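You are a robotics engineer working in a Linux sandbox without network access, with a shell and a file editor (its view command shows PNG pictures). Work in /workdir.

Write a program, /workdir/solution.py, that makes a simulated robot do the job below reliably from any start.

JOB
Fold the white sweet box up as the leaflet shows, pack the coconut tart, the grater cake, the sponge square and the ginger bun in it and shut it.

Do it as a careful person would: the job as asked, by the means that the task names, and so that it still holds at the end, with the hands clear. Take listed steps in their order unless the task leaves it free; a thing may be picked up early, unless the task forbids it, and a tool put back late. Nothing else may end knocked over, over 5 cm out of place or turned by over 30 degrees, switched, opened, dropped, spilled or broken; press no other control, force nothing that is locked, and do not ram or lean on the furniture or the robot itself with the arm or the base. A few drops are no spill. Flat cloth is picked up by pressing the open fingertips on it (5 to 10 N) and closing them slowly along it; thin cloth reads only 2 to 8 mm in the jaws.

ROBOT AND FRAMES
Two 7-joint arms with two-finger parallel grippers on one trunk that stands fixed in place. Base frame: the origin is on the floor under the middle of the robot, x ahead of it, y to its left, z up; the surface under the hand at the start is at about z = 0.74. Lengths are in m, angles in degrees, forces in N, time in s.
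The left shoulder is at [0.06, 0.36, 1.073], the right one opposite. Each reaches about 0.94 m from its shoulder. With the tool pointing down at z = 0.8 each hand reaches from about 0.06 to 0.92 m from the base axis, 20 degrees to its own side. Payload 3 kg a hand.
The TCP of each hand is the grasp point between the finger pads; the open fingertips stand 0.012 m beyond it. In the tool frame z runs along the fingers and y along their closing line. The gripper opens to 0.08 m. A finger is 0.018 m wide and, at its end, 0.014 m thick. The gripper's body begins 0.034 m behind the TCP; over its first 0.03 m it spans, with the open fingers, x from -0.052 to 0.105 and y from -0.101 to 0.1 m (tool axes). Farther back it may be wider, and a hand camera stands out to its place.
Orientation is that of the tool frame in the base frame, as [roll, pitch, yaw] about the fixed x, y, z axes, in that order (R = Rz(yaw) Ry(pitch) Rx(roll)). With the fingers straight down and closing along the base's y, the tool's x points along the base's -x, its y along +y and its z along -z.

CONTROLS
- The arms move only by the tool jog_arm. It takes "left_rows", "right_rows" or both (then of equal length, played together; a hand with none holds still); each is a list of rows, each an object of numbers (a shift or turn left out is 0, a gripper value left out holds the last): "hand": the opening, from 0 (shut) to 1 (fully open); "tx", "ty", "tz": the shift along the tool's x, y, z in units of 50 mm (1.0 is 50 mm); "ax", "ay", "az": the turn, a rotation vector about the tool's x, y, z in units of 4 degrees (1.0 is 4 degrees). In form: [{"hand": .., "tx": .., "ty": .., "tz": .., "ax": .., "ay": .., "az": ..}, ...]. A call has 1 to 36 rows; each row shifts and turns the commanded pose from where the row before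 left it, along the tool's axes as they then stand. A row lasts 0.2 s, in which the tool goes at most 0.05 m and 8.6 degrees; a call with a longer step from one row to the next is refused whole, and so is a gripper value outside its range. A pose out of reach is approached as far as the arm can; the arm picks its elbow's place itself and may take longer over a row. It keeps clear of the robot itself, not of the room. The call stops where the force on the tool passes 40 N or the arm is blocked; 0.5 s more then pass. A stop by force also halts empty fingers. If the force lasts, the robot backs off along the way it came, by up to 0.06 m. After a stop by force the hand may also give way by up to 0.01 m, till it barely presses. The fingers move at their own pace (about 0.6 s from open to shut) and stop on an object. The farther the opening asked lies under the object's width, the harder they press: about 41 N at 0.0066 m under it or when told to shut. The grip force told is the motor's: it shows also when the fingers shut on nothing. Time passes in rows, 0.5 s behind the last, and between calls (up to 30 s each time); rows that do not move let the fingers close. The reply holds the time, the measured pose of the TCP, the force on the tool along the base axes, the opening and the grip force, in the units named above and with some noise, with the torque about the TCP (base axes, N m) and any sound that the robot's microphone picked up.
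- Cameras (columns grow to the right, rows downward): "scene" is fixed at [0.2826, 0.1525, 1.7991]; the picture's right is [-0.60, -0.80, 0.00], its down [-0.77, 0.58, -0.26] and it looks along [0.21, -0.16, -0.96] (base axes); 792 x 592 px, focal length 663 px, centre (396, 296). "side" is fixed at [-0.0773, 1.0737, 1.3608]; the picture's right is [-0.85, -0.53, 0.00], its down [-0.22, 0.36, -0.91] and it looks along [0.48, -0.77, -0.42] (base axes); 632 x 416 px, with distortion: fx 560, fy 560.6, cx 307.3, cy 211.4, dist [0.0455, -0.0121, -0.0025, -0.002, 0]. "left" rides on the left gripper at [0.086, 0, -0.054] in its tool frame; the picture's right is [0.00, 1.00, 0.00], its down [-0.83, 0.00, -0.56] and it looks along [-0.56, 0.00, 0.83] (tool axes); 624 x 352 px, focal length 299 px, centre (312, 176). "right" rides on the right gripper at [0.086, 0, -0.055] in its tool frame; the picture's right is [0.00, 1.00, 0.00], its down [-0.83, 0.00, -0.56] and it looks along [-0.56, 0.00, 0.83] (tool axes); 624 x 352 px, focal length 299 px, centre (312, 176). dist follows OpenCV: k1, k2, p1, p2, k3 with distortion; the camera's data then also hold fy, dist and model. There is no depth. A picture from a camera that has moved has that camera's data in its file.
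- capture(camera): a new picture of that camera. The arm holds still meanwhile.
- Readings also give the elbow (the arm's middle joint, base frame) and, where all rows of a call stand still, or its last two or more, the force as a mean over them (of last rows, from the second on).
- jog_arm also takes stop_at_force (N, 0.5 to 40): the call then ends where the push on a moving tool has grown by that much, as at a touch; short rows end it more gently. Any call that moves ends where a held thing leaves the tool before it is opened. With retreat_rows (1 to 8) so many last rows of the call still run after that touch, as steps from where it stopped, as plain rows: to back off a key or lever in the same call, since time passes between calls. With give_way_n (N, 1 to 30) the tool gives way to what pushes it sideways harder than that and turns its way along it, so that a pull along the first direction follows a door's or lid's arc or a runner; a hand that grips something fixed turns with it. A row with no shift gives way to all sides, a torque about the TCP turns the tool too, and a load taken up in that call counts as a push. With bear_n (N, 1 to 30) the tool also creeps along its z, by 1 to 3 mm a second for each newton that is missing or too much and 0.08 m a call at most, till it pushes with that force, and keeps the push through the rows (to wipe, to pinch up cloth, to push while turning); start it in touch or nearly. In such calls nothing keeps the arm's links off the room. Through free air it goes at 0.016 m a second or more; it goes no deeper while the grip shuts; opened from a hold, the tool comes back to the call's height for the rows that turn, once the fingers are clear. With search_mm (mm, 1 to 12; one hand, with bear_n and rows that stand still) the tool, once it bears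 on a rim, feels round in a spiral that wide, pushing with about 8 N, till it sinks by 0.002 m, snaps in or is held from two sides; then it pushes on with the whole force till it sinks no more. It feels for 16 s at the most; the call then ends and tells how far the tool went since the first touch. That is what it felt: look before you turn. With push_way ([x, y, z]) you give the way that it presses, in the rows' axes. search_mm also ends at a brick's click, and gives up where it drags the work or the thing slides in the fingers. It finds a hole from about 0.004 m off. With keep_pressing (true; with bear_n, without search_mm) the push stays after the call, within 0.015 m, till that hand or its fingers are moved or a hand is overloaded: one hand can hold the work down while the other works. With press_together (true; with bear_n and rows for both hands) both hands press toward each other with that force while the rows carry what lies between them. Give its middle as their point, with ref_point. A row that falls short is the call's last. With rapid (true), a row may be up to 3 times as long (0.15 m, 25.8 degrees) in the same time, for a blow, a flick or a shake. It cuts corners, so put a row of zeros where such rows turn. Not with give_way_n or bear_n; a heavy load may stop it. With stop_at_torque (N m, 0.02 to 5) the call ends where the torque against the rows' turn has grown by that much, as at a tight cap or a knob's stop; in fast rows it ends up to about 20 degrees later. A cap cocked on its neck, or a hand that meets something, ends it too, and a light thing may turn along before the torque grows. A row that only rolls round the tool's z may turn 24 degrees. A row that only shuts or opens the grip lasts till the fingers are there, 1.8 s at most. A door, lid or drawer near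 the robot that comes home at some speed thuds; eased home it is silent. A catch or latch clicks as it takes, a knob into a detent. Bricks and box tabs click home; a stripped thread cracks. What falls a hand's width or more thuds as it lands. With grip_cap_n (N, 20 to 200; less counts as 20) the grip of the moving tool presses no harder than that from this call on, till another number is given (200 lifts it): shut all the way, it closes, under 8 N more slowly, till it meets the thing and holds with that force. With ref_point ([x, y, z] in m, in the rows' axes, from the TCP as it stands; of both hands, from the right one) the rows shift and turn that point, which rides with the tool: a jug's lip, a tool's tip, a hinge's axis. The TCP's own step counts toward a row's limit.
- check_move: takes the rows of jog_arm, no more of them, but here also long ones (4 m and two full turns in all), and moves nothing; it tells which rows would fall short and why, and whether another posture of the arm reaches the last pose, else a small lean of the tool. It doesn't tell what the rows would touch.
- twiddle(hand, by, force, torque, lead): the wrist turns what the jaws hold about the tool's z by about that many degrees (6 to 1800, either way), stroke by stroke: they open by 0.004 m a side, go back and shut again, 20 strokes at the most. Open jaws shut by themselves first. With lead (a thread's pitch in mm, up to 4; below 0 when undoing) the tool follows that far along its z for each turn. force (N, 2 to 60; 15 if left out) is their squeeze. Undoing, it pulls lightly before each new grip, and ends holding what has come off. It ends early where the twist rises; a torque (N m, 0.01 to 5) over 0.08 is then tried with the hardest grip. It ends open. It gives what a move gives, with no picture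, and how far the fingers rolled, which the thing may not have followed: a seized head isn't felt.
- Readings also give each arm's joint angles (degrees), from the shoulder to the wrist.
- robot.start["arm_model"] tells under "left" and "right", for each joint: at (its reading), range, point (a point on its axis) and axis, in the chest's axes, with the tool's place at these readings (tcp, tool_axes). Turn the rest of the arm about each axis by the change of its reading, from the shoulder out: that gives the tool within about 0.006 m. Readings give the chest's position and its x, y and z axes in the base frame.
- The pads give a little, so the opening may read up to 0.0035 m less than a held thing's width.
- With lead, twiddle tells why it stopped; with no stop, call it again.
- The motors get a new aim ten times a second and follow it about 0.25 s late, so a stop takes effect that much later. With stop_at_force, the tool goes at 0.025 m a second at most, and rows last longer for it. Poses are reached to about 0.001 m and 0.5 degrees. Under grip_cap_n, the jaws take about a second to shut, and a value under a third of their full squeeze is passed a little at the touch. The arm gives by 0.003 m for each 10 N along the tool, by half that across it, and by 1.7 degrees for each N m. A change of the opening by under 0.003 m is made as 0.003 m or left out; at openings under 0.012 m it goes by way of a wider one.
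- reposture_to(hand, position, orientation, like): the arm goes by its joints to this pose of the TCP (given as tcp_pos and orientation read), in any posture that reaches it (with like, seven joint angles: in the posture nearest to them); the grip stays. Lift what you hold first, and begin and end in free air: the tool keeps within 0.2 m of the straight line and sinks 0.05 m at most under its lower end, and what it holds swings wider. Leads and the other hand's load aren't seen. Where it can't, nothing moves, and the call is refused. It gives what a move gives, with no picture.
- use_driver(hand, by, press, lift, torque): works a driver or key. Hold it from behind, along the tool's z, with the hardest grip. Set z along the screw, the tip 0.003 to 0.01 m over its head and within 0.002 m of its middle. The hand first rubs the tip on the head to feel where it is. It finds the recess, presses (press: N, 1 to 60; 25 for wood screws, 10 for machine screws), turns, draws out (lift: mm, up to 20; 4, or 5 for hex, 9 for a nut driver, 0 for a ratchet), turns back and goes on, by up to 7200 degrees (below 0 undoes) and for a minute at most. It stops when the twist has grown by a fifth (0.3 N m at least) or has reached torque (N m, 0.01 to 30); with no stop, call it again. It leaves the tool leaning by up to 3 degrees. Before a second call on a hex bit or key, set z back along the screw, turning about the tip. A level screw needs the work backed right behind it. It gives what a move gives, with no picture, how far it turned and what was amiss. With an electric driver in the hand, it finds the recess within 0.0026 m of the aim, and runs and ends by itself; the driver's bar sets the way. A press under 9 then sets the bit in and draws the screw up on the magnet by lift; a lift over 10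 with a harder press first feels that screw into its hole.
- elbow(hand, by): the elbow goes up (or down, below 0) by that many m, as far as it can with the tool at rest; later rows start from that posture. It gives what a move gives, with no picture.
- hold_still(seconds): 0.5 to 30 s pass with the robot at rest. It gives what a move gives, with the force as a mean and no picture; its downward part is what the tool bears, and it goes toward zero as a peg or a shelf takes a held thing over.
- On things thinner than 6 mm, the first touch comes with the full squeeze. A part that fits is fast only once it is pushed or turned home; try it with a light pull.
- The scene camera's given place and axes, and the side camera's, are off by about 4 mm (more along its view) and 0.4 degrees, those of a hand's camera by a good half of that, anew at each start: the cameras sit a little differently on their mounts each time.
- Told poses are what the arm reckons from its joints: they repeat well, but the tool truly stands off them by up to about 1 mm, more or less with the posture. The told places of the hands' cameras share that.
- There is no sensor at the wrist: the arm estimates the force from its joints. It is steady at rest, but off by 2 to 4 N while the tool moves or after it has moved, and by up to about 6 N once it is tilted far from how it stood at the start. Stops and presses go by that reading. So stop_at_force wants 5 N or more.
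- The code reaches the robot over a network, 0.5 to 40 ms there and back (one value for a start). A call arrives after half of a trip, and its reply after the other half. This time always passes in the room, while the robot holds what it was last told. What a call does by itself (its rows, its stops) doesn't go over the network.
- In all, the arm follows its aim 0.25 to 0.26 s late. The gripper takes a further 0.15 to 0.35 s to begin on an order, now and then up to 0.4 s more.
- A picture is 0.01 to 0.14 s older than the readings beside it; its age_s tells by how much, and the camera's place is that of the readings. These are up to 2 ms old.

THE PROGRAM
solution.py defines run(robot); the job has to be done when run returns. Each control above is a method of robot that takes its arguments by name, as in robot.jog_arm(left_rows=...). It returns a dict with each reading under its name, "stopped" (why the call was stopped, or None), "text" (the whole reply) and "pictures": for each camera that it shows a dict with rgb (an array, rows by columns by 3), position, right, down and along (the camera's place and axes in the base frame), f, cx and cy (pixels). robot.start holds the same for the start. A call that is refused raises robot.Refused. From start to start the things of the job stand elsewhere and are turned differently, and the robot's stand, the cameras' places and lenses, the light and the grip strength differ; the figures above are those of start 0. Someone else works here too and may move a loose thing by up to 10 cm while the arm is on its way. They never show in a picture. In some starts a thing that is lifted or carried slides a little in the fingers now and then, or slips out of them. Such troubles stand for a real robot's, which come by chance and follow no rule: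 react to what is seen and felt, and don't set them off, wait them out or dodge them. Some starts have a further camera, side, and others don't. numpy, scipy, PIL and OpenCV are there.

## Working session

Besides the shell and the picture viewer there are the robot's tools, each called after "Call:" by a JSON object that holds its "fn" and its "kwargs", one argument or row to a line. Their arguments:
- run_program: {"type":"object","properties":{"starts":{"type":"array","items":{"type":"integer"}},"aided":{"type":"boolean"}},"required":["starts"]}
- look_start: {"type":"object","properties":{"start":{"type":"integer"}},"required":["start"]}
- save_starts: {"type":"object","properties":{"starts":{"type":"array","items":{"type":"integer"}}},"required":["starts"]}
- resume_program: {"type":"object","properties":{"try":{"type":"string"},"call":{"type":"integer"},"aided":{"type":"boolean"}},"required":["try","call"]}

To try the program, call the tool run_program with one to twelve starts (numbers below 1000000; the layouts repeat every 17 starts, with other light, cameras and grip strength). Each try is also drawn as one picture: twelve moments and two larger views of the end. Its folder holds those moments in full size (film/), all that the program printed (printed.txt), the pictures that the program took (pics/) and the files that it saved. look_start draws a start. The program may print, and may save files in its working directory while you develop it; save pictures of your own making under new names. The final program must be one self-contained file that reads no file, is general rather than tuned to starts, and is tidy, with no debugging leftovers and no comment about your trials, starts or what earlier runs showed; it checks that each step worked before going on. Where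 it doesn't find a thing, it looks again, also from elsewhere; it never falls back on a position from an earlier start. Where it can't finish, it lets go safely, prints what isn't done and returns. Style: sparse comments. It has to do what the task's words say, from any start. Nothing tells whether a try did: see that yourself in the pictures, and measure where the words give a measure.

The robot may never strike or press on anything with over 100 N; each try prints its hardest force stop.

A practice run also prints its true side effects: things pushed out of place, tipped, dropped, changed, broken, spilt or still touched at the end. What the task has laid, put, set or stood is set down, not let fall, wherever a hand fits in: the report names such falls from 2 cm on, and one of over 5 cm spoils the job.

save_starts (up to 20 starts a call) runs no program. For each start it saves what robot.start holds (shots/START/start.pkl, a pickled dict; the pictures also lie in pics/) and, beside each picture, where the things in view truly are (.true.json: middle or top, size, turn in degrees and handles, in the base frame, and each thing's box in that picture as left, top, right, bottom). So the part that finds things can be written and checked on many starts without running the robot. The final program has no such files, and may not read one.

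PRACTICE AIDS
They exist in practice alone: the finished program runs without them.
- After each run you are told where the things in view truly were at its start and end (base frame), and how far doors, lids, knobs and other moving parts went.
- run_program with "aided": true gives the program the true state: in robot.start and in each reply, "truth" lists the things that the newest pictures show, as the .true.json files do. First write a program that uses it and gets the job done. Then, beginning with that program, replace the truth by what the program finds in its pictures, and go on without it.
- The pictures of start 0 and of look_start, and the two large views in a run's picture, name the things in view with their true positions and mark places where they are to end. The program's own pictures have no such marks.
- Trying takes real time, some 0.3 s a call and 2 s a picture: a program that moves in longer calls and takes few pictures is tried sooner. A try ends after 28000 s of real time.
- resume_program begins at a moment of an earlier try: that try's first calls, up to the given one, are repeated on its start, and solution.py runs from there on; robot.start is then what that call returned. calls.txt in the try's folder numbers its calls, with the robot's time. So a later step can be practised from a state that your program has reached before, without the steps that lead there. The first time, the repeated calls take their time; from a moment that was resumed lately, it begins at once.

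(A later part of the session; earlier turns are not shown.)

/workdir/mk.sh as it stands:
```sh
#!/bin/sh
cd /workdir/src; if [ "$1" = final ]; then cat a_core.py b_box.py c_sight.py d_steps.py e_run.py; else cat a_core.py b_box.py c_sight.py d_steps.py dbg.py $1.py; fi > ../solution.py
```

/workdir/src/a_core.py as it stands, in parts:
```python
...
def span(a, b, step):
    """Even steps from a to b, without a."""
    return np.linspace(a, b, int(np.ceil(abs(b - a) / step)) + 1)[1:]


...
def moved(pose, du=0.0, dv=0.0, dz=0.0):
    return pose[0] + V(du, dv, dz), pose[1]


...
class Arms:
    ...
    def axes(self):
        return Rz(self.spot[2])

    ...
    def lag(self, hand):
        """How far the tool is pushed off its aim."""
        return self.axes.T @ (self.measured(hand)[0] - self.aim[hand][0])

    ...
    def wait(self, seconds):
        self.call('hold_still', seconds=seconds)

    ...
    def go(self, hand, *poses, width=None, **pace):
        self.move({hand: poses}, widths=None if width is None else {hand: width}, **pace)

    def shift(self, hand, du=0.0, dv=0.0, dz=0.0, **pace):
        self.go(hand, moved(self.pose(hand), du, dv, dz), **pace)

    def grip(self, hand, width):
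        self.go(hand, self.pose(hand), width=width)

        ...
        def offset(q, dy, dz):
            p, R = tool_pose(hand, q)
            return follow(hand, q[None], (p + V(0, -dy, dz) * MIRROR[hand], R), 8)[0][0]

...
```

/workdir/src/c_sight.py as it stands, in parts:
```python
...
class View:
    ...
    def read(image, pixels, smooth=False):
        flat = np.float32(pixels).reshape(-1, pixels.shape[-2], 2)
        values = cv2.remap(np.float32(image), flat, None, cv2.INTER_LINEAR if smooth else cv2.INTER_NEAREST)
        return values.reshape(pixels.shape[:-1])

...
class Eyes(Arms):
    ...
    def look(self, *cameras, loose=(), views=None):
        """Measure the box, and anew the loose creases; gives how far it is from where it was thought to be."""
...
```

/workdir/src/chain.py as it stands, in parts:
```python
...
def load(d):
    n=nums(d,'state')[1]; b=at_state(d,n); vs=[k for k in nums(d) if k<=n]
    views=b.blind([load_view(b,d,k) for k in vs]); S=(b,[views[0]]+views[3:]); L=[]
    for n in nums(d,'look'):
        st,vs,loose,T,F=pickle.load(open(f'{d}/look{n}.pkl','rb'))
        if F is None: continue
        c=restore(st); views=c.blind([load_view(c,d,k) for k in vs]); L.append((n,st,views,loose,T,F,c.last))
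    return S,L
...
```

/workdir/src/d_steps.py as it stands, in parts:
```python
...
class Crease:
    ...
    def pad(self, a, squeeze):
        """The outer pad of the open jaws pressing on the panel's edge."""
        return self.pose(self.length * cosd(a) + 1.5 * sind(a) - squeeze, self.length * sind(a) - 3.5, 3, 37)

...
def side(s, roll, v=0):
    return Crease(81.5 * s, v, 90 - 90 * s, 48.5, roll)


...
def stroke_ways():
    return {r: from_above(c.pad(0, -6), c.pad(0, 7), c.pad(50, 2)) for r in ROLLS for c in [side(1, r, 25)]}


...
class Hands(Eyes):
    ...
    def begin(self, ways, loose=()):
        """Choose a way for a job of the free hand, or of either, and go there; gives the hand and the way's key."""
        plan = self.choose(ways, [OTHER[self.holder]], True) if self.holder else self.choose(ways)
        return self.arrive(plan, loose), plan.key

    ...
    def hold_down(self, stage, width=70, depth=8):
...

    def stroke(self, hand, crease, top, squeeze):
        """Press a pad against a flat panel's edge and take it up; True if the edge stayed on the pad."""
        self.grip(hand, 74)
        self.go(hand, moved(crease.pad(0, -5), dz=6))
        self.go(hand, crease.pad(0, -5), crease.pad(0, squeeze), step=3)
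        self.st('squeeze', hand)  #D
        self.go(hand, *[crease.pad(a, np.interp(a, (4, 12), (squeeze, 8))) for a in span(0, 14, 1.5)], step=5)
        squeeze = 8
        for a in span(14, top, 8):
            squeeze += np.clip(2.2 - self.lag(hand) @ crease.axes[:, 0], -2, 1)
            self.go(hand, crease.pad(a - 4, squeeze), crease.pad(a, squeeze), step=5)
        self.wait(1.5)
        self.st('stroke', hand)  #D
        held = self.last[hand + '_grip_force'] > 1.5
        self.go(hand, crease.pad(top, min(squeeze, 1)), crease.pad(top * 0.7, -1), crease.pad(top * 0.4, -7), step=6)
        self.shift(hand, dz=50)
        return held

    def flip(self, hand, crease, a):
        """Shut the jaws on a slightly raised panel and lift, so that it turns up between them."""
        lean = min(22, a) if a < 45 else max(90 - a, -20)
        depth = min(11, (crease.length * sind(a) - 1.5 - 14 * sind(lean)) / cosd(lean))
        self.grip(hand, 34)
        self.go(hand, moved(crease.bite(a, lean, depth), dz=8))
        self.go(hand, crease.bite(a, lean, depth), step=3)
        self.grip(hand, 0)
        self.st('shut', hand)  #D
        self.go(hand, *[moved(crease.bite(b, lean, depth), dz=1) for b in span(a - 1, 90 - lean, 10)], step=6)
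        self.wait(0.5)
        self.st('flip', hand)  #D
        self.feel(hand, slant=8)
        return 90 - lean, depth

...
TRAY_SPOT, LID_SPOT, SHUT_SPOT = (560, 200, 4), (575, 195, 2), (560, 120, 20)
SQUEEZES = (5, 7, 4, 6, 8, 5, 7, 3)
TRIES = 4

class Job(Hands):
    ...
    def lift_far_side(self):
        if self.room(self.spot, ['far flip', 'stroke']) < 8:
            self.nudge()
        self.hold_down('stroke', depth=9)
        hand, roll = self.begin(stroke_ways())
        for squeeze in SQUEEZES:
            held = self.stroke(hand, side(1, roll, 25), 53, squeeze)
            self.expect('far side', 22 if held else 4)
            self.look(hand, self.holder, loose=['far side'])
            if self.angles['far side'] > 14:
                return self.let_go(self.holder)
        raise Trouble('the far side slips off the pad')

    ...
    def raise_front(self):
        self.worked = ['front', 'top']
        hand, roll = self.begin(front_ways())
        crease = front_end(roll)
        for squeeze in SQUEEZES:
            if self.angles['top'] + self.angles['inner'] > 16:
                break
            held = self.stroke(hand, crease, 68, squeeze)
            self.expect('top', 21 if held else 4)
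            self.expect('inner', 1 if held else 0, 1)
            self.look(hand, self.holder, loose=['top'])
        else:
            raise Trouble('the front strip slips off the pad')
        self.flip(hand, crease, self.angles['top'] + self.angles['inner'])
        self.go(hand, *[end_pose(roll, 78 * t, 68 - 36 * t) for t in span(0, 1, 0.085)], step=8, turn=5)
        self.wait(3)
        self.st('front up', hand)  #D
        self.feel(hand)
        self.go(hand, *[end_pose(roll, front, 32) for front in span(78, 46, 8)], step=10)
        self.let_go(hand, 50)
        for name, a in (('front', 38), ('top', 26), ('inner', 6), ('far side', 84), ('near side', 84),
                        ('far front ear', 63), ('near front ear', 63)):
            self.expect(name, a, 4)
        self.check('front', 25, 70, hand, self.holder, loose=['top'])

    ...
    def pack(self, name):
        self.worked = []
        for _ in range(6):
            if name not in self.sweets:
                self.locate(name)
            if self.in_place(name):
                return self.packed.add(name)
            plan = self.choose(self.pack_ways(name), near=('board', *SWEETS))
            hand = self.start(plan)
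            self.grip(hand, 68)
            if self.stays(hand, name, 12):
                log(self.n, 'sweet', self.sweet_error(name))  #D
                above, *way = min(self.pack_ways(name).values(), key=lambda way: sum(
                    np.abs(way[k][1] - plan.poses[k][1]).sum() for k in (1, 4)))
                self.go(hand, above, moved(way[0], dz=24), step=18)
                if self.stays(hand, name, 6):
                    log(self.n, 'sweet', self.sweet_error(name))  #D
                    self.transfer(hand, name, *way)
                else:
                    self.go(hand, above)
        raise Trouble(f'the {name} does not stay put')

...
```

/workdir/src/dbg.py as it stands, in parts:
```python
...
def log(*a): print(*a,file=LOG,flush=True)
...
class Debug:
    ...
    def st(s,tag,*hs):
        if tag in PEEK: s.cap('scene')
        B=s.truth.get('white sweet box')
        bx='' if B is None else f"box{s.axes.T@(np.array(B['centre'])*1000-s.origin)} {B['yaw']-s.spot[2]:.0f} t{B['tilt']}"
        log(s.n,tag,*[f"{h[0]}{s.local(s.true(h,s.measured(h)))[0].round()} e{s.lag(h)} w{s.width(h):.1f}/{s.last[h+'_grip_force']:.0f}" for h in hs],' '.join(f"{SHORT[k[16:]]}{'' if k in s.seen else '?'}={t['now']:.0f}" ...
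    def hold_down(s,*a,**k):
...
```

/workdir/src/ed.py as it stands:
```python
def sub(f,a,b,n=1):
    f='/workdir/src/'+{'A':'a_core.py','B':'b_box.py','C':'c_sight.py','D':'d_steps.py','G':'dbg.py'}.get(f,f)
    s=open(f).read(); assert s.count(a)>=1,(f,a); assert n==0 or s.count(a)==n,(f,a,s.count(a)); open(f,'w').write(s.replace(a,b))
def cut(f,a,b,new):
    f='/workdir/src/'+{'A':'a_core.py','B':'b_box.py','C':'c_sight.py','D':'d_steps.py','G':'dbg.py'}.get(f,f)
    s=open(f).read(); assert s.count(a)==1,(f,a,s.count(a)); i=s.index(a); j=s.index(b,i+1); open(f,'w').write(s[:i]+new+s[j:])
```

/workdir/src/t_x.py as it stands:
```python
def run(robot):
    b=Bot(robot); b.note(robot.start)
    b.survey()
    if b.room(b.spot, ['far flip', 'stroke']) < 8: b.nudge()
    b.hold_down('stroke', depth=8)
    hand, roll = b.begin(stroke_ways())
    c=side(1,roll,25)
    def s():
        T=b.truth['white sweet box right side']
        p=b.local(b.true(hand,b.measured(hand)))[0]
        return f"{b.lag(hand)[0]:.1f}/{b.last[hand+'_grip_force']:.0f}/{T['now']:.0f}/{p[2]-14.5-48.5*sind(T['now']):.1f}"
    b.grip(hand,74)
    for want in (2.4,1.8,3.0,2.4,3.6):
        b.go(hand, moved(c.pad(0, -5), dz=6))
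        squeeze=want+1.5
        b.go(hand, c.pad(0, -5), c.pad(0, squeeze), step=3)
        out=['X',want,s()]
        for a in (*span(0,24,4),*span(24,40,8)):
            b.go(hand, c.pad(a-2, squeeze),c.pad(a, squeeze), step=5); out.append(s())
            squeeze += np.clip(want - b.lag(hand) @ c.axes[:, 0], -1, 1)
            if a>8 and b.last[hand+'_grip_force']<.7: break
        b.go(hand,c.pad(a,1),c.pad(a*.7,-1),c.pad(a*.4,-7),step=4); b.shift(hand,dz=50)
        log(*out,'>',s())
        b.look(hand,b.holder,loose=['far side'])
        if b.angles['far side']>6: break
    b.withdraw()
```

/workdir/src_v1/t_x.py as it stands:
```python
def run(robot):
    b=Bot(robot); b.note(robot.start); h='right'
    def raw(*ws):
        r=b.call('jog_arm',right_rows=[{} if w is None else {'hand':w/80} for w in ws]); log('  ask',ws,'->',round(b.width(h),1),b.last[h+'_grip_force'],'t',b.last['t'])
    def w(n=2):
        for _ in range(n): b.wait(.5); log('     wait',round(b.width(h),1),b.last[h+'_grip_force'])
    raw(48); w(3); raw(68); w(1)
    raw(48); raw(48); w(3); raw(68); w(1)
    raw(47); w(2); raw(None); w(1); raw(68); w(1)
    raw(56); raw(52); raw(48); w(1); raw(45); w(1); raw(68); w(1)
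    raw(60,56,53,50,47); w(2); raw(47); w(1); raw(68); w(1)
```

```bash
cd /workdir; grep -h -E "^X|STOP" runs/122_*/log.txt
```

```text
X 2.4 2.6/3/-0/-0.1 2.2/3/1/0.3 2.2/3/6/0.2 2.1/4/9/0.4 -0.7/0/-0/10.8 > -1.1/0/-0/52.9
X 1.8 2.5/3/-0/0.1 1.8/4/2/0.2 1.8/3/5/0.6 1.6/4/9/0.5 -0.7/0/-0/11.4 > -1.1/0/-0/52.7
X 3.0 3.1/4/-0/-0.1 2.4/4/3/0.2 2.9/5/6/0.4 2.7/5/10/0.5 2.7/5/13/0.6 -1.6/0/-0/14.2 > -1.6/0/-0/55.1
X 2.4 2.4/4/-0/0.2 1.9/4/3/0.3 2.1/4/6/0.4 2.1/4/9/0.4 2.2/5/13/0.8 -1.4/0/-0/14.7 > -1.7/0/-0/54.5
X 3.6 3.0/5/-0/0.1 2.5/6/3/0.2 3.0/6/7/0.4 2.9/6/11/0.1 3.0/5/14/0.5 -1.4/0/0/15.1 > -1.6/0/0/55.7
X 2.4 2.5/3/-0/-0.2 2.3/3/2/0.1 2.3/3/5/-0.0 2.6/3/9/0.1 -0.5/0/-0/10.5 > -0.7/0/-0/53.0
X 1.8 1.8/2/-0/-0.3 1.6/3/2/-0.1 1.8/3/6/0.0 1.6/4/10/0.0 -0.7/0/-0/10.7 > -1.5/0/-0/53.4
X 3.0 2.9/3/-0/-0.2 2.5/4/3/-0.1 2.7/4/6/0.3 2.9/5/10/-0.1 2.6/5/14/0.0 -0.7/0/1/14.2 > -1.0/0/1/54.3
X 2.4 2.5/3/1/-0.9 1.7/4/4/-0.3 2.5/5/7/-0.7 2.0/4/11/-0.5 2.1/5/15/-0.5 2.4/5/19/-0.5 2.4/5/23/-0.5 2.5/4/31/-0.5 2.2/4/40/-0.2 > -1.1/0/15/49.0
X 2.4 3.7/2/-0/-0.5 2.9/3/1/-0.0 2.5/3/5/0.1 2.5/3/8/0.1 2.6/3/11/0.4 -0.4/0/-0/13.4 > -0.5/0/-0/53.9
X 1.8 2.5/2/-0/-0.2 2.3/3/2/0.0 2.1/2/4/0.2 -0.2/0/0/7.2 > -0.4/0/0/51.5
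X 3.0 3.5/3/0/-0.4 3.0/3/2/-0.5 2.8/4/6/-0.3 3.3/4/9/-0.1 3.5/4/11/0.8 -0.1/0/-0/14.1 > -0.8/0/-0/54.2
X 2.4 2.9/3/-0/-0.2 2.5/4/2/0.2 2.3/4/5/-0.1 2.7/4/8/0.4 2.5/4/11/1.0 -0.8/0/-0/14.5 > -1.0/0/-0/55.0
X 3.6 3.6/5/-0/-0.3 3.5/5/2/-0.1 3.3/5/6/0.2 3.4/5/9/0.3 3.9/5/13/0.8 3.6/5/16/1.9 -0.9/0/-0/17.9 > -1.0/0/-0/56.7
X 2.4 3.1/4/-0/-0.1 2.7/3/2/0.1 2.3/4/5/0.2 2.2/4/9/0.4 2.2/5/13/0.6 -0.6/0/-0/14.1 > -0.6/0/-0/54.6
X 1.8 2.4/3/-0/-0.1 2.0/4/2/0.0 1.5/4/6/0.2 2.0/4/9/0.3 1.5/4/12/0.6 -0.4/0/-0/14.9 > -0.4/0/-0/55.2
X 3.0 2.8/4/-0/-0.1 2.8/5/3/0.2 2.8/5/7/0.3 2.9/5/10/0.2 2.8/5/13/0.5 2.6/4/17/0.8 -0.7/0/3/15.7 > -0.9/0/3/54.5
X 2.4 2.8/4/3/-2.2 2.1/4/5/-2.1 2.2/5/9/-2.3 2.3/5/13/-2.2 2.2/5/17/-1.9 2.2/5/20/-2.0 2.1/5/24/-1.8 2.2/5/33/-1.8 1.8/4/42/-1.8 > -1.1/0/17/48.1
X 2.4 3.1/4/-0/-0.1 2.5/4/2/0.1 2.7/4/6/-0.1 2.5/4/8/0.2 2.2/4/12/1.2 2.5/5/13/2.8 -0.2/0/-0/17.1 > -0.4/0/-0/56.1
X 1.8 2.5/3/-0/-0.2 2.1/3/2/0.1 1.9/3/5/0.0 1.8/3/8/0.4 1.8/4/11/1.1 -0.7/0/0/14.8 > -0.5/0/0/55.3
X 3.0 3.3/4/-0/-0.4 2.6/4/2/-0.0 2.7/4/6/-0.2 2.9/5/10/-0.2 3.0/5/12/0.5 0.2/0/-0/15.2 > -0.2/0/-0/55.1
X 2.4 3.0/3/-0/-0.0 2.6/3/2/0.1 2.4/3/6/-0.0 2.3/4/9/0.3 2.1/4/12/0.9 -0.2/0/-0/15.2 > 0.3/0/-0/55.6
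X 3.6 3.7/4/-0/0.0 3.5/4/3/0.0 3.7/4/7/0.1 3.5/5/10/0.3 3.2/4/13/0.9 0.5/0/0/15.2 > 0.4/0/0/55.7
```

```bash
cd /workdir; python - <<'EOF'
s=open('src/t_x.py').read()
i=s.index("    b.grip(hand,74)")
s=s[:i].replace("{T['now']:.0f}","{T['now']:.1f}")+'''    b.grip(hand,74)
    b.go(hand, moved(c.pad(0, -5), dz=6))
    want=3
    for top,low,w in ((8,2,0),(8,4,0),(12,2,0),(12,3,4),(12,5,0),(40,20,0)):
        squeeze=want+1.5
        b.go(hand, c.pad(0, -3), c.pad(0, squeeze), step=3)
        out=['X',top,low,w,s()]
        for a in span(0,top,4):
            b.go(hand, c.pad(a-2, squeeze),c.pad(a, squeeze), step=5); out.append(s())
            squeeze += np.clip(want - b.lag(hand) @ c.axes[:, 0], -1, 1)
            if a>8 and b.last[hand+'_grip_force']<.7: break
        if w: b.wait(w)
        b.go(hand,*[c.pad(x,squeeze) for x in span(a,low,2)],step=4); out+=['v',s()]
        b.go(hand,c.pad(low,-3),step=2)
        log(*out,'>',s())
        b.look(hand,b.holder)
'''
open('src/t_x.py','w').write(s)
EOF
./mk.sh t_x
```

```text
(no output)
```

Call:
{"fn": "run_program", "kwargs": {
  "starts": [14,4,0],
  "aided": true
}}

```text
start 14: the program ran to its end; ended at 128 s after 103 calls; force stops 0; side effects: sweet box is still touched; sweet box left side is still touched; sweet box left front ear is still touched; picture: runs/123_start14/film.png
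truly, at the start (base frame, m): white sweet box middle [0.564, 0.172, 0.741], turned 41.0 degrees; coconut tart middle [0.489, -0.227, 0.762], turned -61.0 degrees; white sweet box inside top [0.563, 0.173, 0.743], turned 41.0 degrees; grater cake middle [0.561, -0.188, 0.762], turned -57.0 degrees; sponge square middle [0.633, -0.148, 0.762], turned -66.0 degrees; ginger bun middle [0.705, -0.108, 0.762], turned -61.0 degrees; cooling board middle [0.597, -0.168, 0.746], turned -61.0 degrees; white sweet box right front ear middle [0.718, 0.156, 0.741], turned to -0.0 degrees (shut 90.0, open 0.0); white sweet box front wall middle [0.637, 0.087, 0.741], turned to -0.0 degrees (shut 90.0, open 0.0); white sweet box right side middle [0.644, 0.241, 0.741], turned to -0.0 degrees (shut 90.0, open 0.0); white sweet box wall top middle [0.655, 0.066, 0.741], turned to -0.0 degrees (shut 90.0, open 0.0); leaflet middle [0.892, 0.222, 0.873], turned -89.0 degrees; white sweet box inner wall middle [0.673, 0.045, 0.741], turned to 0.0 degrees (shut 90.0, open 0.0); white sweet box left front ear middle [0.557, 0.017, 0.741], turned to -0.0 degrees (shut 90.0, open 0.0); white sweet box left side middle [0.484, 0.102, 0.741], turned to 0.0 degrees (shut 90.0, open 0.0); white sweet box right back ear middle [0.572, 0.325, 0.741], turned to 0.0 degrees (shut 90.0, open 0.0)
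truly, at the end (base frame, m): white sweet box middle [0.562, 0.171, 0.741], turned 42.0 degrees; coconut tart middle [0.489, -0.227, 0.762], turned -61.0 degrees; white sweet box inside top [0.561, 0.173, 0.743], turned 42.0 degrees; grater cake middle [0.561, -0.188, 0.762], turned -57.0 degrees; sponge square middle [0.633, -0.148, 0.762], turned -66.0 degrees; ginger bun middle [0.705, -0.108, 0.762], turned -61.0 degrees; white sweet box right side middle [0.64, 0.242, 0.749], turned to 16.9 degrees (shut 90.0, open 0.0); white sweet box left side middle [0.483, 0.1, 0.742], turned to 0.2 degrees (shut 90.0, open 0.0); white sweet box front wall middle [0.636, 0.089, 0.742], turned to 0.1 degrees (shut 90.0, open 0.0); white sweet box left front ear middle [0.558, 0.017, 0.742], turned to 0.0 degrees (shut 90.0, open 0.0); white sweet box right back ear middle [0.566, 0.324, 0.749], turned to 0.0 degrees (shut 90.0, open 0.0); white sweet box wall top middle [0.655, 0.068, 0.742], turned to -0.0 degrees (shut 90.0, open 0.0); white sweet box inner wall middle [0.673, 0.047, 0.742], turned to -0.0 degrees (shut 90.0, open 0.0); white sweet box back wall middle [0.487, 0.254, 0.742], turned to 0.0 degrees (shut 90.0, open 0.0); white sweet box right front ear middle [0.715, 0.158, 0.749], turned to 0.0 degrees (shut 90.0, open 0.0); white sweet box left back ear middle [0.409, 0.183, 0.742], turned to 0.0 degrees (shut 90.0, open 0.0)
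truly, parts that move: white sweet box right front ear turns from 90 (shut) to 0 (open) degrees: -0 at the start, -0 to -0 on the way, 0 at the end; white sweet box front wall turns from 90 (shut) to 0 (open) degrees: -0 at the start, -0 to 0.1 on the way, 0.1 at the end; white sweet box right side turns from 90 (shut) to 0 (open) degrees: -0 at the start, -0 to 40.3 on the way, 16.9 at the end; white sweet box wall top turns from 90 (shut) to 0 (open) degrees: -0 at the start, -0 to -0 on the way, -0 at the end; white sweet box inner wall turns from 90 (shut) to 0 (open) degrees: 0 at the start, 0 to 0 on the way, -0 at the end; white sweet box left front ear turns from 90 (shut) to 0 (open) degrees: -0 at the start, -0 to -0 on the way, 0 at the end; white sweet box left side turns from 90 (shut) to 0 (open) degrees: 0 at the start, 0 to 0.6 on the way, 0.2 at the end; white sweet box right back ear turns from 90 (shut) to 0 (open) degrees: 0 at the start, 0 to 0 on the way, 0 at the end

start 4: the program ran to its end; ended at 118 s after 98 calls; force stops 0; side effects: sweet box is still touched; sweet box left front ear is still touched; picture: runs/123_start4/film.png
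truly, at the start (base frame, m): white sweet box middle [0.65, 0.253, 0.741], turned 14.0 degrees; coconut tart middle [0.616, -0.118, 0.762], turned 177.0 degrees; white sweet box inside top [0.65, 0.254, 0.743], turned 14.0 degrees; grater cake middle [0.612, -0.2, 0.762], turned -179.0 degrees; sponge square middle [0.607, -0.282, 0.762], turned 172.0 degrees; ginger bun middle [0.602, -0.364, 0.762], turned 177.0 degrees; cooling board middle [0.609, -0.241, 0.746], turned 177.0 degrees; white sweet box left front ear middle [0.574, 0.118, 0.741], turned to -0.0 degrees (shut 90.0, open 0.0); white sweet box left side middle [0.547, 0.227, 0.741], turned to 0.0 degrees (shut 90.0, open 0.0); white sweet box front wall middle [0.677, 0.144, 0.741], turned to -0.0 degrees (shut 90.0, open 0.0); white sweet box wall top middle [0.683, 0.117, 0.741], turned to -0.0 degrees (shut 90.0, open 0.0); white sweet box inner wall middle [0.69, 0.091, 0.741], turned to 0.0 degrees (shut 90.0, open 0.0); white sweet box left back ear middle [0.521, 0.335, 0.741], turned to 0.0 degrees (shut 90.0, open 0.0); white sweet box right front ear middle [0.78, 0.168, 0.741], turned to -0.0 degrees (shut 90.0, open 0.0); white sweet box back wall middle [0.624, 0.361, 0.741], turned to -0.0 degrees (shut 90.0, open 0.0); white sweet box right side middle [0.754, 0.278, 0.741], turned to 0.0 degrees (shut 90.0, open 0.0)
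truly, at the end (base frame, m): white sweet box middle [0.615, 0.25, 0.741], turned 15.0 degrees; coconut tart middle [0.616, -0.118, 0.762], turned 177.0 degrees; white sweet box inside top [0.614, 0.251, 0.743], turned 15.0 degrees; grater cake middle [0.612, -0.2, 0.762], turned -179.0 degrees; sponge square middle [0.607, -0.282, 0.762], turned 172.0 degrees; ginger bun middle [0.602, -0.364, 0.762], turned 177.0 degrees; white sweet box right side middle [0.716, 0.277, 0.749], turned to 17.2 degrees (shut 90.0, open 0.0); white sweet box left side middle [0.512, 0.221, 0.741], turned to 0.0 degrees (shut 90.0, open 0.0); white sweet box front wall middle [0.644, 0.142, 0.742], turned to 0.0 degrees (shut 90.0, open 0.0); white sweet box left front ear middle [0.542, 0.113, 0.741], turned to 0.0 degrees (shut 90.0, open 0.0); white sweet box right back ear middle [0.686, 0.384, 0.749], turned to 0.0 degrees (shut 90.0, open 0.0); white sweet box wall top middle [0.652, 0.115, 0.742], turned to -0.0 degrees (shut 90.0, open 0.0); white sweet box inner wall middle [0.659, 0.089, 0.742], turned to -0.0 degrees (shut 90.0, open 0.0); white sweet box right front ear middle [0.746, 0.169, 0.749], turned to 0.0 degrees (shut 90.0, open 0.0); white sweet box back wall middle [0.585, 0.357, 0.741], turned to 0.0 degrees (shut 90.0, open 0.0); white sweet box left back ear middle [0.483, 0.328, 0.742], turned to 0.0 degrees (shut 90.0, open 0.0)
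truly, parts that move: white sweet box left front ear turns from 90 (shut) to 0 (open) degrees: -0 at the start, -0 to -0 on the way, 0 at the end; white sweet box left side turns from 90 (shut) to 0 (open) degrees: 0 at the start, 0 to 0.3 on the way, 0 at the end; white sweet box front wall turns from 90 (shut) to 0 (open) degrees: -0 at the start, -0 to -0 on the way, 0 at the end; white sweet box wall top turns from 90 (shut) to 0 (open) degrees: -0 at the start, -0 to -0 on the way, -0 at the end; white sweet box inner wall turns from 90 (shut) to 0 (open) degrees: 0 at the start, 0 to 0 on the way, -0 at the end; white sweet box left back ear turns from 90 (shut) to 0 (open) degrees: 0 at the start, 0 to 0 on the way, 0 at the end; white sweet box right front ear turns from 90 (shut) to 0 (open) degrees: -0 at the start, -0 to -0 on the way, 0 at the end; white sweet box back wall turns from 90 (shut) to 0 (open) degrees: -0 at the start, -0 to 0.1 on the way, 0 at the end

start 0: the program crashed; ended at 124 s after 103 calls; force stops 0; side effects: sweet box is still touched; sweet box left side is still touched; picture: runs/123_start0/film.png
truly, at the start (base frame, m): white sweet box middle [0.533, 0.143, 0.741], turned 5.0 degrees; coconut tart middle [0.629, -0.336, 0.762], turned 9.0 degrees; white sweet box inside top [0.533, 0.145, 0.743], turned 5.0 degrees; grater cake middle [0.616, -0.255, 0.762], turned 13.0 degrees; sponge square middle [0.604, -0.174, 0.762], turned 4.0 degrees; ginger bun middle [0.591, -0.093, 0.762], turned 9.0 degrees; white sweet box back wall middle [0.525, 0.254, 0.741], turned to -0.0 degrees (shut 90.0, open 0.0); white sweet box right side middle [0.639, 0.152, 0.741], turned to 0.0 degrees (shut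 90.0, open 0.0); white sweet box left side middle [0.428, 0.135, 0.741], turned to -0.0 degrees (shut 90.0, open 0.0); white sweet box right back ear middle [0.63, 0.262, 0.741], turned to 0.0 degrees (shut 90.0, open 0.0); cooling board middle [0.61, -0.214, 0.746], turned 9.0 degrees; white sweet box left back ear middle [0.419, 0.245, 0.741], turned to 0.0 degrees (shut 90.0, open 0.0); white sweet box front wall middle [0.542, 0.032, 0.741], turned to -0.0 degrees (shut 90.0, open 0.0); white sweet box wall top middle [0.544, 0.005, 0.741], turned to -0.0 degrees (shut 90.0, open 0.0); white sweet box right front ear middle [0.648, 0.04, 0.741], turned to -0.0 degrees (shut 90.0, open 0.0); white sweet box lid middle [0.516, 0.36, 0.741], turned to 0.0 degrees (shut 90.0, open 0.0)
truly, at the end (base frame, m): white sweet box middle [0.529, 0.147, 0.741], turned 7.0 degrees; coconut tart middle [0.629, -0.336, 0.762], turned 9.0 degrees; white sweet box inside top [0.529, 0.149, 0.743], turned 7.0 degrees; grater cake middle [0.616, -0.255, 0.762], turned 13.0 degrees; sponge square middle [0.604, -0.174, 0.762], turned 4.0 degrees; ginger bun middle [0.591, -0.093, 0.762], turned 9.0 degrees; white sweet box right side middle [0.633, 0.16, 0.749], turned to 16.5 degrees (shut 90.0, open 0.0); white sweet box left side middle [0.424, 0.134, 0.742], turned to 0.5 degrees (shut 90.0, open 0.0); white sweet box front wall middle [0.543, 0.037, 0.742], turned to 0.1 degrees (shut 90.0, open 0.0); white sweet box left front ear middle [0.438, 0.022, 0.742], turned to 0.0 degrees (shut 90.0, open 0.0); white sweet box right back ear middle [0.619, 0.27, 0.748], turned to -0.0 degrees (shut 90.0, open 0.0); white sweet box wall top middle [0.546, 0.009, 0.742], turned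 to -0.0 degrees (shut 90.0, open 0.0); white sweet box inner wall middle [0.55, -0.018, 0.742], turned to -0.0 degrees (shut 90.0, open 0.0); white sweet box right front ear middle [0.647, 0.049, 0.748], turned to -0.0 degrees (shut 90.0, open 0.0); white sweet box back wall middle [0.515, 0.257, 0.741], turned to 0.0 degrees (shut 90.0, open 0.0); white sweet box left back ear middle [0.41, 0.243, 0.742], turned to 0.0 degrees (shut 90.0, open 0.0)
truly, parts that move: white sweet box back wall turns from 90 (shut) to 0 (open) degrees: -0 at the start, -0 to 0.1 on the way, 0 at the end; white sweet box right side turns from 90 (shut) to 0 (open) degrees: 0 at the start, 0 to 39.5 on the way, 16.5 at the end; white sweet box left side turns from 90 (shut) to 0 (open) degrees: -0 at the start, -0 to 0.5 on the way, 0.5 at the end; white sweet box right back ear turns from 90 (shut) to 0 (open) degrees: 0 at the start, 0 to 0 on the way, -0 at the end; white sweet box left back ear turns from 90 (shut) to 0 (open) degrees: 0 at the start, 0 to 0 on the way, 0 at the end; white sweet box front wall turns from 90 (shut) to 0 (open) degrees: -0 at the start, -0 to 0.1 on the way, 0.1 at the end; white sweet box wall top turns from 90 (shut) to 0 (open) degrees: -0 at the start, -0 to -0 on the way, -0 at the end; white sweet box right front ear turns from 90 (shut) to 0 (open) degrees: -0 at the start, -0 to -0 on the way, -0 at the end
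Traceback (most recent call last):
  File "solution.py", line 2061, in run
    b.look(hand,b.holder)
    ~~~~~~^^^^^^^^^^^^^^^
  File "solution.py", line 2005, in look
    try: d=super().look(*hands,loose=loose,views=views)
           ~~~~~~~~~~~~^^^^^^^^^^^^^^^^^^^^^^^^^^^^^^^^
  File "solution.py", line 846, in look
    raise Trouble('the box does not look as it should')
<run_path>.Trouble: the box does not look as it should
```

```bash
cd /workdir; grep -h -E "^X|STOP" runs/123_*/log.txt
```

```text
X 8 2 0 2.7/4/-0.0/-0.4 2.1/3/2.5/-0.3 2.6/5/6.3/-0.2 v 3.2/3/1.3/-0.3 > -0.8/0/0.3/-0.4
X 8 4 0 3.3/2/0.3/-0.9 2.7/4/2.3/-0.5 2.7/3/6.1/-0.5 v 2.7/4/3.4/-0.7 > 0.0/0/1.4/-0.1
X 12 2 0 3.0/4/1.3/-1.7 3.0/4/4.4/-1.4 2.5/4/7.7/-1.4 2.6/5/11.0/-1.3 v 3.2/4/2.9/-1.5 > -0.6/0/1.2/-1.1
X 12 3 4 3.1/4/1.2/-1.5 2.8/4/3.9/-1.1 3.0/4/6.7/-1.2 2.4/4/10.9/-1.1 v 2.7/4/3.1/-1.3 > -0.5/0/1.3/0.2
X 12 5 0 3.3/4/1.2/-1.3 2.9/4/3.7/-1.2 2.8/4/7.2/-0.9 2.9/4/10.8/-0.9 v 2.9/4/5.3/-0.9 > 0.1/0/0.9/2.0
X 40 20 0 3.5/3/1.0/-1.2 3.0/4/3.6/-1.0 3.2/3/6.5/-0.9 3.1/3/10.2/-0.6 2.9/4/13.3/-0.3 2.9/4/16.2/0.6 3.0/4/20.6/0.2 2.6/4/26.4/-0.5 2.9/3/30.9/-0.4 2.9/3/35.0/-0.5 2.9/3/39.5/-0.6 v 2.8/2/20.9/-0.8 > 0.1/0/16.5/1.1
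X 8 2 0 3.4/4/-0.0/-0.1 2.8/4/1.7/-0.2 2.9/4/5.4/0.1 v 3.1/4/0.6/-0.4 > -1.4/0/0.0/0.2
X 8 4 0 3.3/4/-0.0/-0.2 2.8/4/1.8/0.1 2.7/4/5.8/0.1 v 3.0/4/2.7/-0.1 > -0.6/0/1.4/0.9
X 12 2 0 3.1/4/1.3/-1.4 2.5/4/3.8/-1.3 3.0/5/7.1/-1.1 3.0/4/10.6/-0.8 v 2.6/5/2.5/-1.2 > -1.3/0/1.4/-0.7
X 12 3 4 3.2/4/1.4/-1.3 2.6/4/4.3/-1.2 2.5/4/7.8/-0.9 3.3/5/10.3/-0.8 v 2.9/4/3.9/-1.1 > -1.6/0/1.1/-0.3
X 12 5 0 3.0/4/1.1/-1.2 2.3/5/4.0/-1.0 3.2/4/7.5/-0.8 3.1/4/10.6/-0.5 v 2.7/4/5.6/-0.9 > -1.3/0/0.9/1.9
X 40 20 0 3.1/4/0.9/-0.9 2.7/4/3.9/-0.8 3.0/4/7.2/-0.7 3.1/4/10.6/-0.5 2.9/5/13.3/0.1 3.3/5/16.0/1.3 2.5/5/22.1/-0.1 2.8/4/27.1/-0.5 3.1/4/31.2/-0.4 3.0/4/35.2/-0.4 2.7/4/40.3/-0.2 v 2.8/4/21.1/-0.9 > -0.8/0/16.9/1.8
X 8 2 0 3.2/4/-0.0/-0.3 2.9/4/2.3/0.0 2.9/4/5.5/0.1 v 2.6/4/1.5/-0.2 > -1.2/0/0.1/0.0
X 8 4 0 3.4/4/0.1/-0.3 2.5/4/2.2/-0.3 2.7/4/5.6/-0.1 v 2.9/4/2.3/-0.2 > -0.3/0/1.1/0.4
X 12 2 0 3.0/4/1.1/-1.2 2.6/4/2.9/-0.7 2.6/4/6.7/-0.8 3.1/5/10.3/-0.3 v 2.5/4/1.8/-0.9 > -0.7/0/1.1/-0.8
X 12 3 4 3.1/4/1.1/-1.2 2.1/4/3.1/-0.8 3.1/4/6.6/-0.9 2.7/4/10.8/-0.6 v 2.6/4/2.7/-0.9 > -0.9/0/1.2/-0.2
X 12 5 0 3.3/4/1.1/-0.9 2.2/4/3.2/-0.8 2.8/4/7.2/-0.8 2.6/5/10.8/-0.6 v 2.9/4/5.2/-0.8 > -0.3/0/1.2/1.6
X 40 20 0 2.8/4/1.2/-1.2 2.0/4/4.1/-1.0 3.0/4/7.4/-0.9 2.4/4/10.5/-0.6 2.3/5/13.1/0.3 3.0/5/18.0/0.2 2.9/5/22.3/0.0 2.6/5/27.3/-0.6 2.9/4/31.8/-0.6 3.0/5/35.9/-0.4 2.9/4/40.1/-0.3 v 2.6/4/22.4/-0.8 > -0.6/0/17.2/1.3
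```

```bash
cd /workdir; PYTHONPATH=src python - <<'EOF'
from ed import *
cut('D','    def stroke(self','    def flip(self','''    def drag(self, hand, crease, top):
        """Press a pad against a flat panel's edge and take it up with an even push; gives the pad's inward offset."""
        squeeze = 4.5
        self.go(hand, crease.pad(0, -3), step=3)
        for a in (0, *span(0, min(top, 24), 4), *span(min(top, 24), top, 8)):
            self.go(hand, crease.pad(a, squeeze), step=2.5)
            squeeze += np.clip(np.interp(a, (16, 28), (3.2, 2.2)) - self.lag(hand) @ crease.axes[:, 0], -1.5, 1)
        return squeeze

    def stroke(self, hand, crease, top):
        """Raise a flat panel by its edge; True if that stayed on the pad.

        Eased down from a first small lift, the edge stays just off the table, so that the pad gets under its corner."""
        self.grip(hand, 74)
        self.go(hand, moved(crease.pad(0, -5), dz=6))
        squeeze = self.drag(hand, crease, 8)
        self.go(hand, crease.pad(4, squeeze), step=2)
        self.go(hand, crease.pad(4, -3), step=2)
        self.st('prelude', hand)  #D
        squeeze = self.drag(hand, crease, top)
        self.wait(1.5)
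        self.st('stroke', hand)  #D
        held = self.last[hand + '_grip_force'] > 1.2
        self.go(hand, crease.pad(top, min(squeeze, 1)), crease.pad(top * 0.7, -1), crease.pad(top * 0.4, -7), step=6)
        self.shift(hand, dz=50)
        return held

''')
sub('D',"""        self.hold_down('stroke', depth=9)
        hand, roll = self.begin(stroke_ways())
        for squeeze in SQUEEZES:
            held = self.stroke(hand, side(1, roll, 25), 53, squeeze)""","""        self.hold_down('stroke')
        hand, roll = self.begin(stroke_ways())
        for _ in range(5):
            held = self.stroke(hand, side(1, roll, 25), 53)""")
sub('D',"""        for squeeze in SQUEEZES:
            if self.angles['top']""","""        for _ in range(6):
            if self.angles['top']""")
sub('D',"self.stroke(hand, crease, 68, squeeze)","self.stroke(hand, crease, 68)")
sub('D',"SQUEEZES = (5, 7, 4, 6, 8, 5, 7, 3)\n","")
sub('G',"if 'now' in t and abs(t['now'])>1.4","if 'now' in t and abs(t['now'])>.7")
EOF
sed -n '/^def span/,/^$/p' src/a_core.py; F="sed -E s/(RB|LB|RF|LF|FW|WT|IW|BW|LID|FL|RW|LW)\??=[0-9-]+.//g"; grep -B16 -A22 "TROUBLE the near" runs/109_start7/log.txt | $F | cut -c1-200; echo; grep -B8 -A3 "TROUBLE a pose" runs/109_start7/log.txt | $F | cut -c1-300;  echo; grep -B8 -A10 "TROUBLE a pose" runs/109_start6/log.txt | $F | cut -c1-300
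```

```text
def span(a, b, step):
    """Even steps from a to b, without a."""
    return np.linspace(a, b, int(np.ceil(abs(b - a) / step)) + 1)[1:]

106 == fold_side -1 t=149
106 carry [537.8 134.6  22.2] [560. 165.   4.]
106 plan l 0 room 39
109 look ls d0 sh0.98 [538. 135.  22.] err[ 1.  -0.4  0. ]  0.4s
113 seize l[98. 40. 47.] e[-0.2  0.2  0. ] w2.2/38 RS=68 box[-1.7  1.1  2. ] -0 t0
119 look ls d1 sh0.98 [559. 165.   4.] err[ 1.4  0.  -0. ]  0.3s
119 make_room tilt 8.8s
119 plan r (-104, -45, 225, 25, 180) room 41
123 look rs d1 sh0.98 [559. 165.   4.] err[ 0.8  0.1 -0.1]  0.3s
126 hold r[-107.  -49.   18.] e[ 0.1 -0.5  8.4] w0.0/29 RS=64 box[-0.8 -0.   2. ] 0 t0
126 plan l 0 room 45
129 look lr d0 sh0.95 [559. 165.   4.] err[ 1.2 -0.1 -0.1]  0.3s
133 seize l[98. 22. 50.] e[-0.1 -0.3  0.2] w2.1/37 RS=70 box[-1.2  0.2  2. ] 0 t0
135 jog_arm TEXT [] STOP stopped in row 11 (left hand): the held thing left the tool; the commanded pose is now the measured one
137 tilt l[ 27.  22. 175.] e[-0.3  0.1  0.5] w0.0/28 r[-108.  -49.   19.] e[-0.1 -0.2  8.9] w0.0/29 RS=68 box[-1.2  0.2  2. ] 0 t0
148 look slr d2 sh0.98 [561. 164.   4.] err[ 1.4 -0.6 -0.1] LS=1(1)~0.5 0.8s
148 TROUBLE the near side rests at 1 degrees
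148 halt l[103.  22. 121.] e[-0.7 -0.  -0.3] w0.0/28 r[-140. -107.   98.] e[ 0.5 -0.1  7.5] w0.0/29 RS=54 box[-1.3  0.7  1. ] -0 t0
156 plan l (-40, 0) room 91
158 plan r (50, 0) room 221
162 look slr d1 sh0.99 [560. 164.   4.] err[ 0.5 -0.8 -0.1] RS=55(54)~0.9 LS=6(1)~1.9 1.3s
162 == fold_side -1 t=228
162 make_room tilt 0.2s
162 plan r (-104, -45, 225, 25, 180) room 41
165 look rs d1 sh0.98 [561. 165.   4.] err[ 0.7 -0.1 -0.1]  0.4s
168 hold r[-107.  -49.   18.] e[ 0.3 -0.3  8.3] w0.0/30 RS=54 box[-0.7  0.1  2. ] -0 t0
168 plan l 0 room 41
171 look lr d1 sh0.95 [561. 164.   4.] err[ 1.  -0.7  0. ]  0.3s
175 seize l[99. 22. 50.] e[0.1 0.4 0.3] w2.1/38 RS=70 box[-0.9  0.8  2. ] -0 t0
178 tilt l[ 27.  21. 175.] e[ 0.  -1.2  0.6] w2.2/38 r[-108.  -47.   20.] e[ 0.2  0.7 10.2] w0.0/30 RS=48 LS=43 box[-25.9   1.6  64. ] -1 t46
190 look slr d3 sh0.98 [558. 164.   4.] err[ 0.4 -0.7 -0.2] LS=21(21)~0.6 0.9s
190 make_room near flip 0.3s
190 plan r (0, 110) room 49
194 look rs d0 sh0.98 [558. 165.   4.] err[ 0.3 -0.2 -0.2]  0.4s
198 shut r[-120.    1.   28.] e[0.4 0.9 6.3] w11.4/38 RS=68 LS=28 box[-0.3  0.2  1. ] -1 t0
200 flip r[-99.   0.  49.] e[0.4 0.2 0. ] w2.2/38 RS=68 LS=66 box[1.7 0.1 2. ] -1 t0
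202 bent r[-63.   0.  53.] e[ 0.3  0.1 -0. ] w2.1/38 RS=68 LS=107 box[2.7 1.  4. ] 0 t1
208 look rs d1 sh0.97 [559. 164.   4.] err[ 1.  -1.  -0.1] LS=60(60)~1.0 0.6s
208 == fold_back_corners t=292

569 sweet ('sponge square', array([  55.1, -503.7,   12. ]), array([2., 0.]), -1, 0.762, 0)
  find sponge square [ 631. -339.   20.] 1.0 0.94 0.02
571 sweet ('sponge square', array([  54. , -505.6,   12. ]), array([ 1., -2.]), -1, 0.762, 0)
577 take 51 50.7 0.0
582 take 45.4 44.5 3.6999999999999997
585 keep 44.6 3.033333333333333
589 keep 44.699999999999996 4.333333333333333
590 jog_arm TEXT ['right hand out of reach, approached as far as the arm can: row 10 (row 10: joint 7 at its end (1 is at the shoulder); short by 0.004 m and 1.0 degrees)'] STOP None
596 TROUBLE a pose was out of reach
596 halt l[  2. 298. 180.] e[ 0.6  0.2 -0.3] w0.0/28 r[  56. -503.  110.] e[-1.3 -0.9 -0.2] w58.4/0 RS=89 LS=89 box[-0.5 -0.6  1. ] 0 t0
604 plan l (-40, 0) room 93
606 plan r (50, 0) room 221

336 make_room lid 0.4s
336 plan r (180, 0) room 42
339 look rs d1 sh0.96 [563. 272. -20.] err[-0.1 -0.2 -0.1] 82) 98) 87) 0.4s
343 seize r[  0. -83.  40.] e[0.4 0.7 0. ] w9.2/38 LS?=90 RS=90 box[-0.   0.2  2. ] 0 t0
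343 == fold_flap t=474
343 plan l 0 room 40
347 look lr d1 sh0.95 [563. 272. -21.] err[ 0.4  0.7 -0.3] 82) 99) 87) 0.3s
349 jog_arm TEXT ['left hand out of reach, approached as far as the arm can: row 1 (row 1: the arm is stretched; short by 0.008 m and 2.0 degrees)'] STOP None
349 TROUBLE a pose was out of reach
349 halt l[ -2. 324. 260.] e[0. 0. 0.] w75.9/0 r[  -0. -103.   66.] e[-0.4  0.3 -0.4] w9.2/38 LS=90 RS=90 box[ -0.  -12.5  73. ] -0 t29
356 plan l (-40, 0) room 132
358 plan r (50, 0) room 170
362 look slr d11 sh0.99 [559. 261. -21.] err[0.4 0.3 0.2] 81) 98) -0)~1.1 1.5 1.9 87) 0.8s
362 == fold_lid_parts t=505
362 make_room lid 0.5s
362 plan r (0, 0) room 42
365 look rs d1 sh0.97 [559. 262. -21.] err[-0.1  0.6  0.1] 81) 98) 0.4s
369 seize r[  0. -83.  39.] e[ 0.1  0.5 -0.2] w9.2/38 LS=90 RS=90 box[-0.1  0.4  2. ] -0 t0
369 == fold_flap t=516
```

```bash
cd /workdir; python - <<'EOF'
import pickle,glob
for d,ns in (('109_start6',range(343,375)),('109_start7',range(565,640))):
    for n in ns:
        try: l,c,_=pickle.load(open(f'runs/{d}/v{n}.pkl','rb'))
        except Exception: continue
        print(d,n,c,l['left_joint angles'],l['right_joint angles'])
EOF
sed -n '348,350p' runs/109_start6/calls.txt | cut -c1-400; grep -A14 "^606 plan" runs/109_start7/log.txt | cut -c1-150; grep -B6 "^569 sweet" runs/109_start7/log.txt | cut -c1-150; grep -h "out of reach" runs/1[0-9][0-9]_*/log.txt runs/9[0-9]_*/log.txt | grep TEXT | cut -c1-220 | sort | uniq | head -20
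```

```text
109_start6 346 left [-50.5, 69.6, 52.4, 40.8, 1.0, 118.8, -28.4] [49.1, 54.4, 0.4, 78.9, -0.6, 46.5, 70.3]
109_start6 347 right [-50.5, 69.6, 52.4, 40.8, 1.0, 118.8, -28.4] [49.1, 54.4, 0.4, 78.9, -0.6, 46.5, 70.3]
109_start6 356 scene [-40.1, -4.9, 5.0, 124.9, 0.5, 55.0, -35.4] [-35.0, -5.1, 0.0, 125.1, 0.0, 54.8, -35.0]
109_start6 358 left [-13.6, -13.7, 4.6, 139.0, 1.2, 54.6, -70.1] [-35.0, -5.0, 0.0, 125.1, 0.0, 54.8, -34.9]
109_start6 362 right [-28.3, -5.0, -6.5, 125.0, -0.9, 55.0, -34.4] [52.2, 33.5, 6.1, 75.5, -3.7, 71.2, 29.0]
109_start6 364 right [-28.3, -5.0, -6.5, 125.0, -0.9, 55.1, -34.4] [43.4, 45.4, 7.1, 84.5, -6.4, 50.3, -106.8]
109_start6 365 scene [-28.3, -5.0, -6.5, 125.0, -0.9, 55.1, -34.4] [43.4, 45.4, 7.1, 84.5, -6.4, 50.3, -106.8]
109_start6 372 left [-36.0, 57.9, 12.1, 45.5, 30.4, 120.3, -40.7] [43.6, 52.8, 7.0, 82.7, -7.7, 44.8, -106.1]
109_start6 373 right [-36.0, 57.9, 12.1, 45.5, 30.4, 120.3, -40.7] [43.6, 52.8, 7.0, 82.7, -7.7, 44.8, -106.1]
109_start7 566 right [-6.7, 17.4, -19.2, 122.8, 48.8, 73.1, 36.3] [33.0, 49.8, 23.1, 80.9, -22.6, 54.1, -75.4]
109_start7 569 right [-6.7, 17.4, -19.2, 122.8, 48.8, 73.0, 36.3] [4.2, 23.3, -1.9, 123.2, 0.5, 33.7, -18.4]
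109_start7 571 right [-6.7, 17.4, -19.2, 122.8, 48.8, 73.0, 36.3] [17.9, 32.1, -14.7, 121.3, 15.3, 28.4, 61.5]
109_start7 604 scene [-35.4, -4.9, 0.4, 125.0, 0.0, 54.8, -34.8] [-35.6, -4.9, 0.6, 124.8, 0.2, 55.3, -35.2]
109_start7 606 left [11.6, -24.2, -1.3, 148.9, -0.9, 55.2, -27.5] [-35.5, -4.9, 0.5, 124.8, 0.2, 55.4, -35.2]
109_start7 610 right [-34.2, -5.1, -0.6, 125.2, -0.1, 54.7, -34.8] [48.2, 13.3, -0.4, 106.3, -0.7, 60.5, -3.7]
109_start7 611 scene [-34.2, -5.1, -0.6, 125.2, -0.1, 54.7, -34.8] [48.2, 13.3, -0.4, 106.3, -0.7, 60.5, -3.7]
109_start7 612 left [-34.2, -5.1, -0.6, 125.2, -0.1, 54.7, -34.8] [48.2, 13.3, -0.4, 106.3, -0.7, 60.5, -3.7]
109_start7 613 right [-34.2, -5.1, -0.6, 125.2, -0.1, 54.7, -34.8] [48.2, 13.3, -0.4, 106.3, -0.7, 60.5, -3.7]
109_start7 616 right [-34.2, -5.1, -0.6, 125.1, -0.1, 54.7, -34.7] [5.3, 23.7, -3.1, 122.5, 1.6, 33.9, -110.1]
109_start7 618 right [-34.2, -5.1, -0.6, 125.2, -0.1, 54.7, -34.7] [5.1, 31.0, -2.7, 121.5, 2.0, 27.6, -108.0]
109_start7 638 right [-34.2, -5.1, -0.7, 125.1, -0.1, 54.7, -34.7] [37.3, 50.3, 7.1, 81.0, -7.7, 49.7, -90.3]
109_start7 639 scene [-34.2, -5.1, -0.7, 125.1, -0.1, 54.7, -34.7] [37.3, 50.3, 7.1, 81.0, -7.7, 49.7, -90.3]
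348 481.1 s jog_arm
349 483.3 s jog_arm
350 484.6 s jog_arm
606 plan r (50, 0) room 221
610 look slr d1 sh0.99 [561. 165.   2.] err[ 0.9  1.2 -0.3] WT=90(85) IW=90(94) 0.2s
610 == pack sponge square t=853
  find sponge square [ 632.5 -337.    21.2] 1.0 0.96 0.01
613 plan r (110, 0, 135) room 56
  find sponge square [ 631.5 -336.   -71.2] 1.0 0.96 0.04
616 sweet ('sponge square', array([  55.5, -503.1,   12. ]), array([0.5, 2. ]), -1, 0.762, 0)
  find sponge square [ 631.5 -336.    20. ] 1.0 0.96 0.01
618 sweet ('sponge square', array([  55.5, -503.1,   12. ]), array([0.5, 2. ]), 0, 0.762, 0)
624 take 51 51.3 0.06666666666666667
629 take 45.4 46.0 2.3333333333333335
632 keep 46.0 2.6
636 keep 45.8 1.5333333333333332
639 look rs d1 sh0.97 [560. 164.   2.] err[ 0.4  0.2 -0.2] WT=90(85) IW=90(94) 0.4s
642 keep 45.8 1.7666666666666666
563 placed r[-34.  36.  22.] e[0.2 0.3 1.5] w39.4/3 FW=89 WT=85 RS=89 RF?=90 IW=94 LS=89 LF=90 BW=45 FL=100 RW?=61 LB=88 LW?=61 LID?=20 RB=89 box[-0.5
  find grater cake [524.3 199.  -43.8] 1.0 0.93 0.02
566 sweet ('grater cake', array([-35. ,  35.5,   3. ]), array([ 0.3, -1. ]), 0, 0.753, 0)
566 == pack sponge square t=788
566 plan r (18, 0, 135) room 56
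  find sponge square [ 632. -337.  -70.] 1.0 0.94 0.0
569 sweet ('sponge square', array([  55.1, -503.7,   12. ]), array([2., 0.]), -1, 0.762, 0)
349 jog_arm TEXT ['left hand out of reach, approached as far as the arm can: row 1 (row 1: the arm is stretched; short by 0.008 m and 2.0 degrees)'] STOP None
590 jog_arm TEXT ['right hand out of reach, approached as far as the arm can: row 10 (row 10: joint 7 at its end (1 is at the shoulder); short by 0.004 m and 1.0 degrees)'] STOP Nonegrep: runs/9[0-9]_*/log.txt: No such file or directory
```

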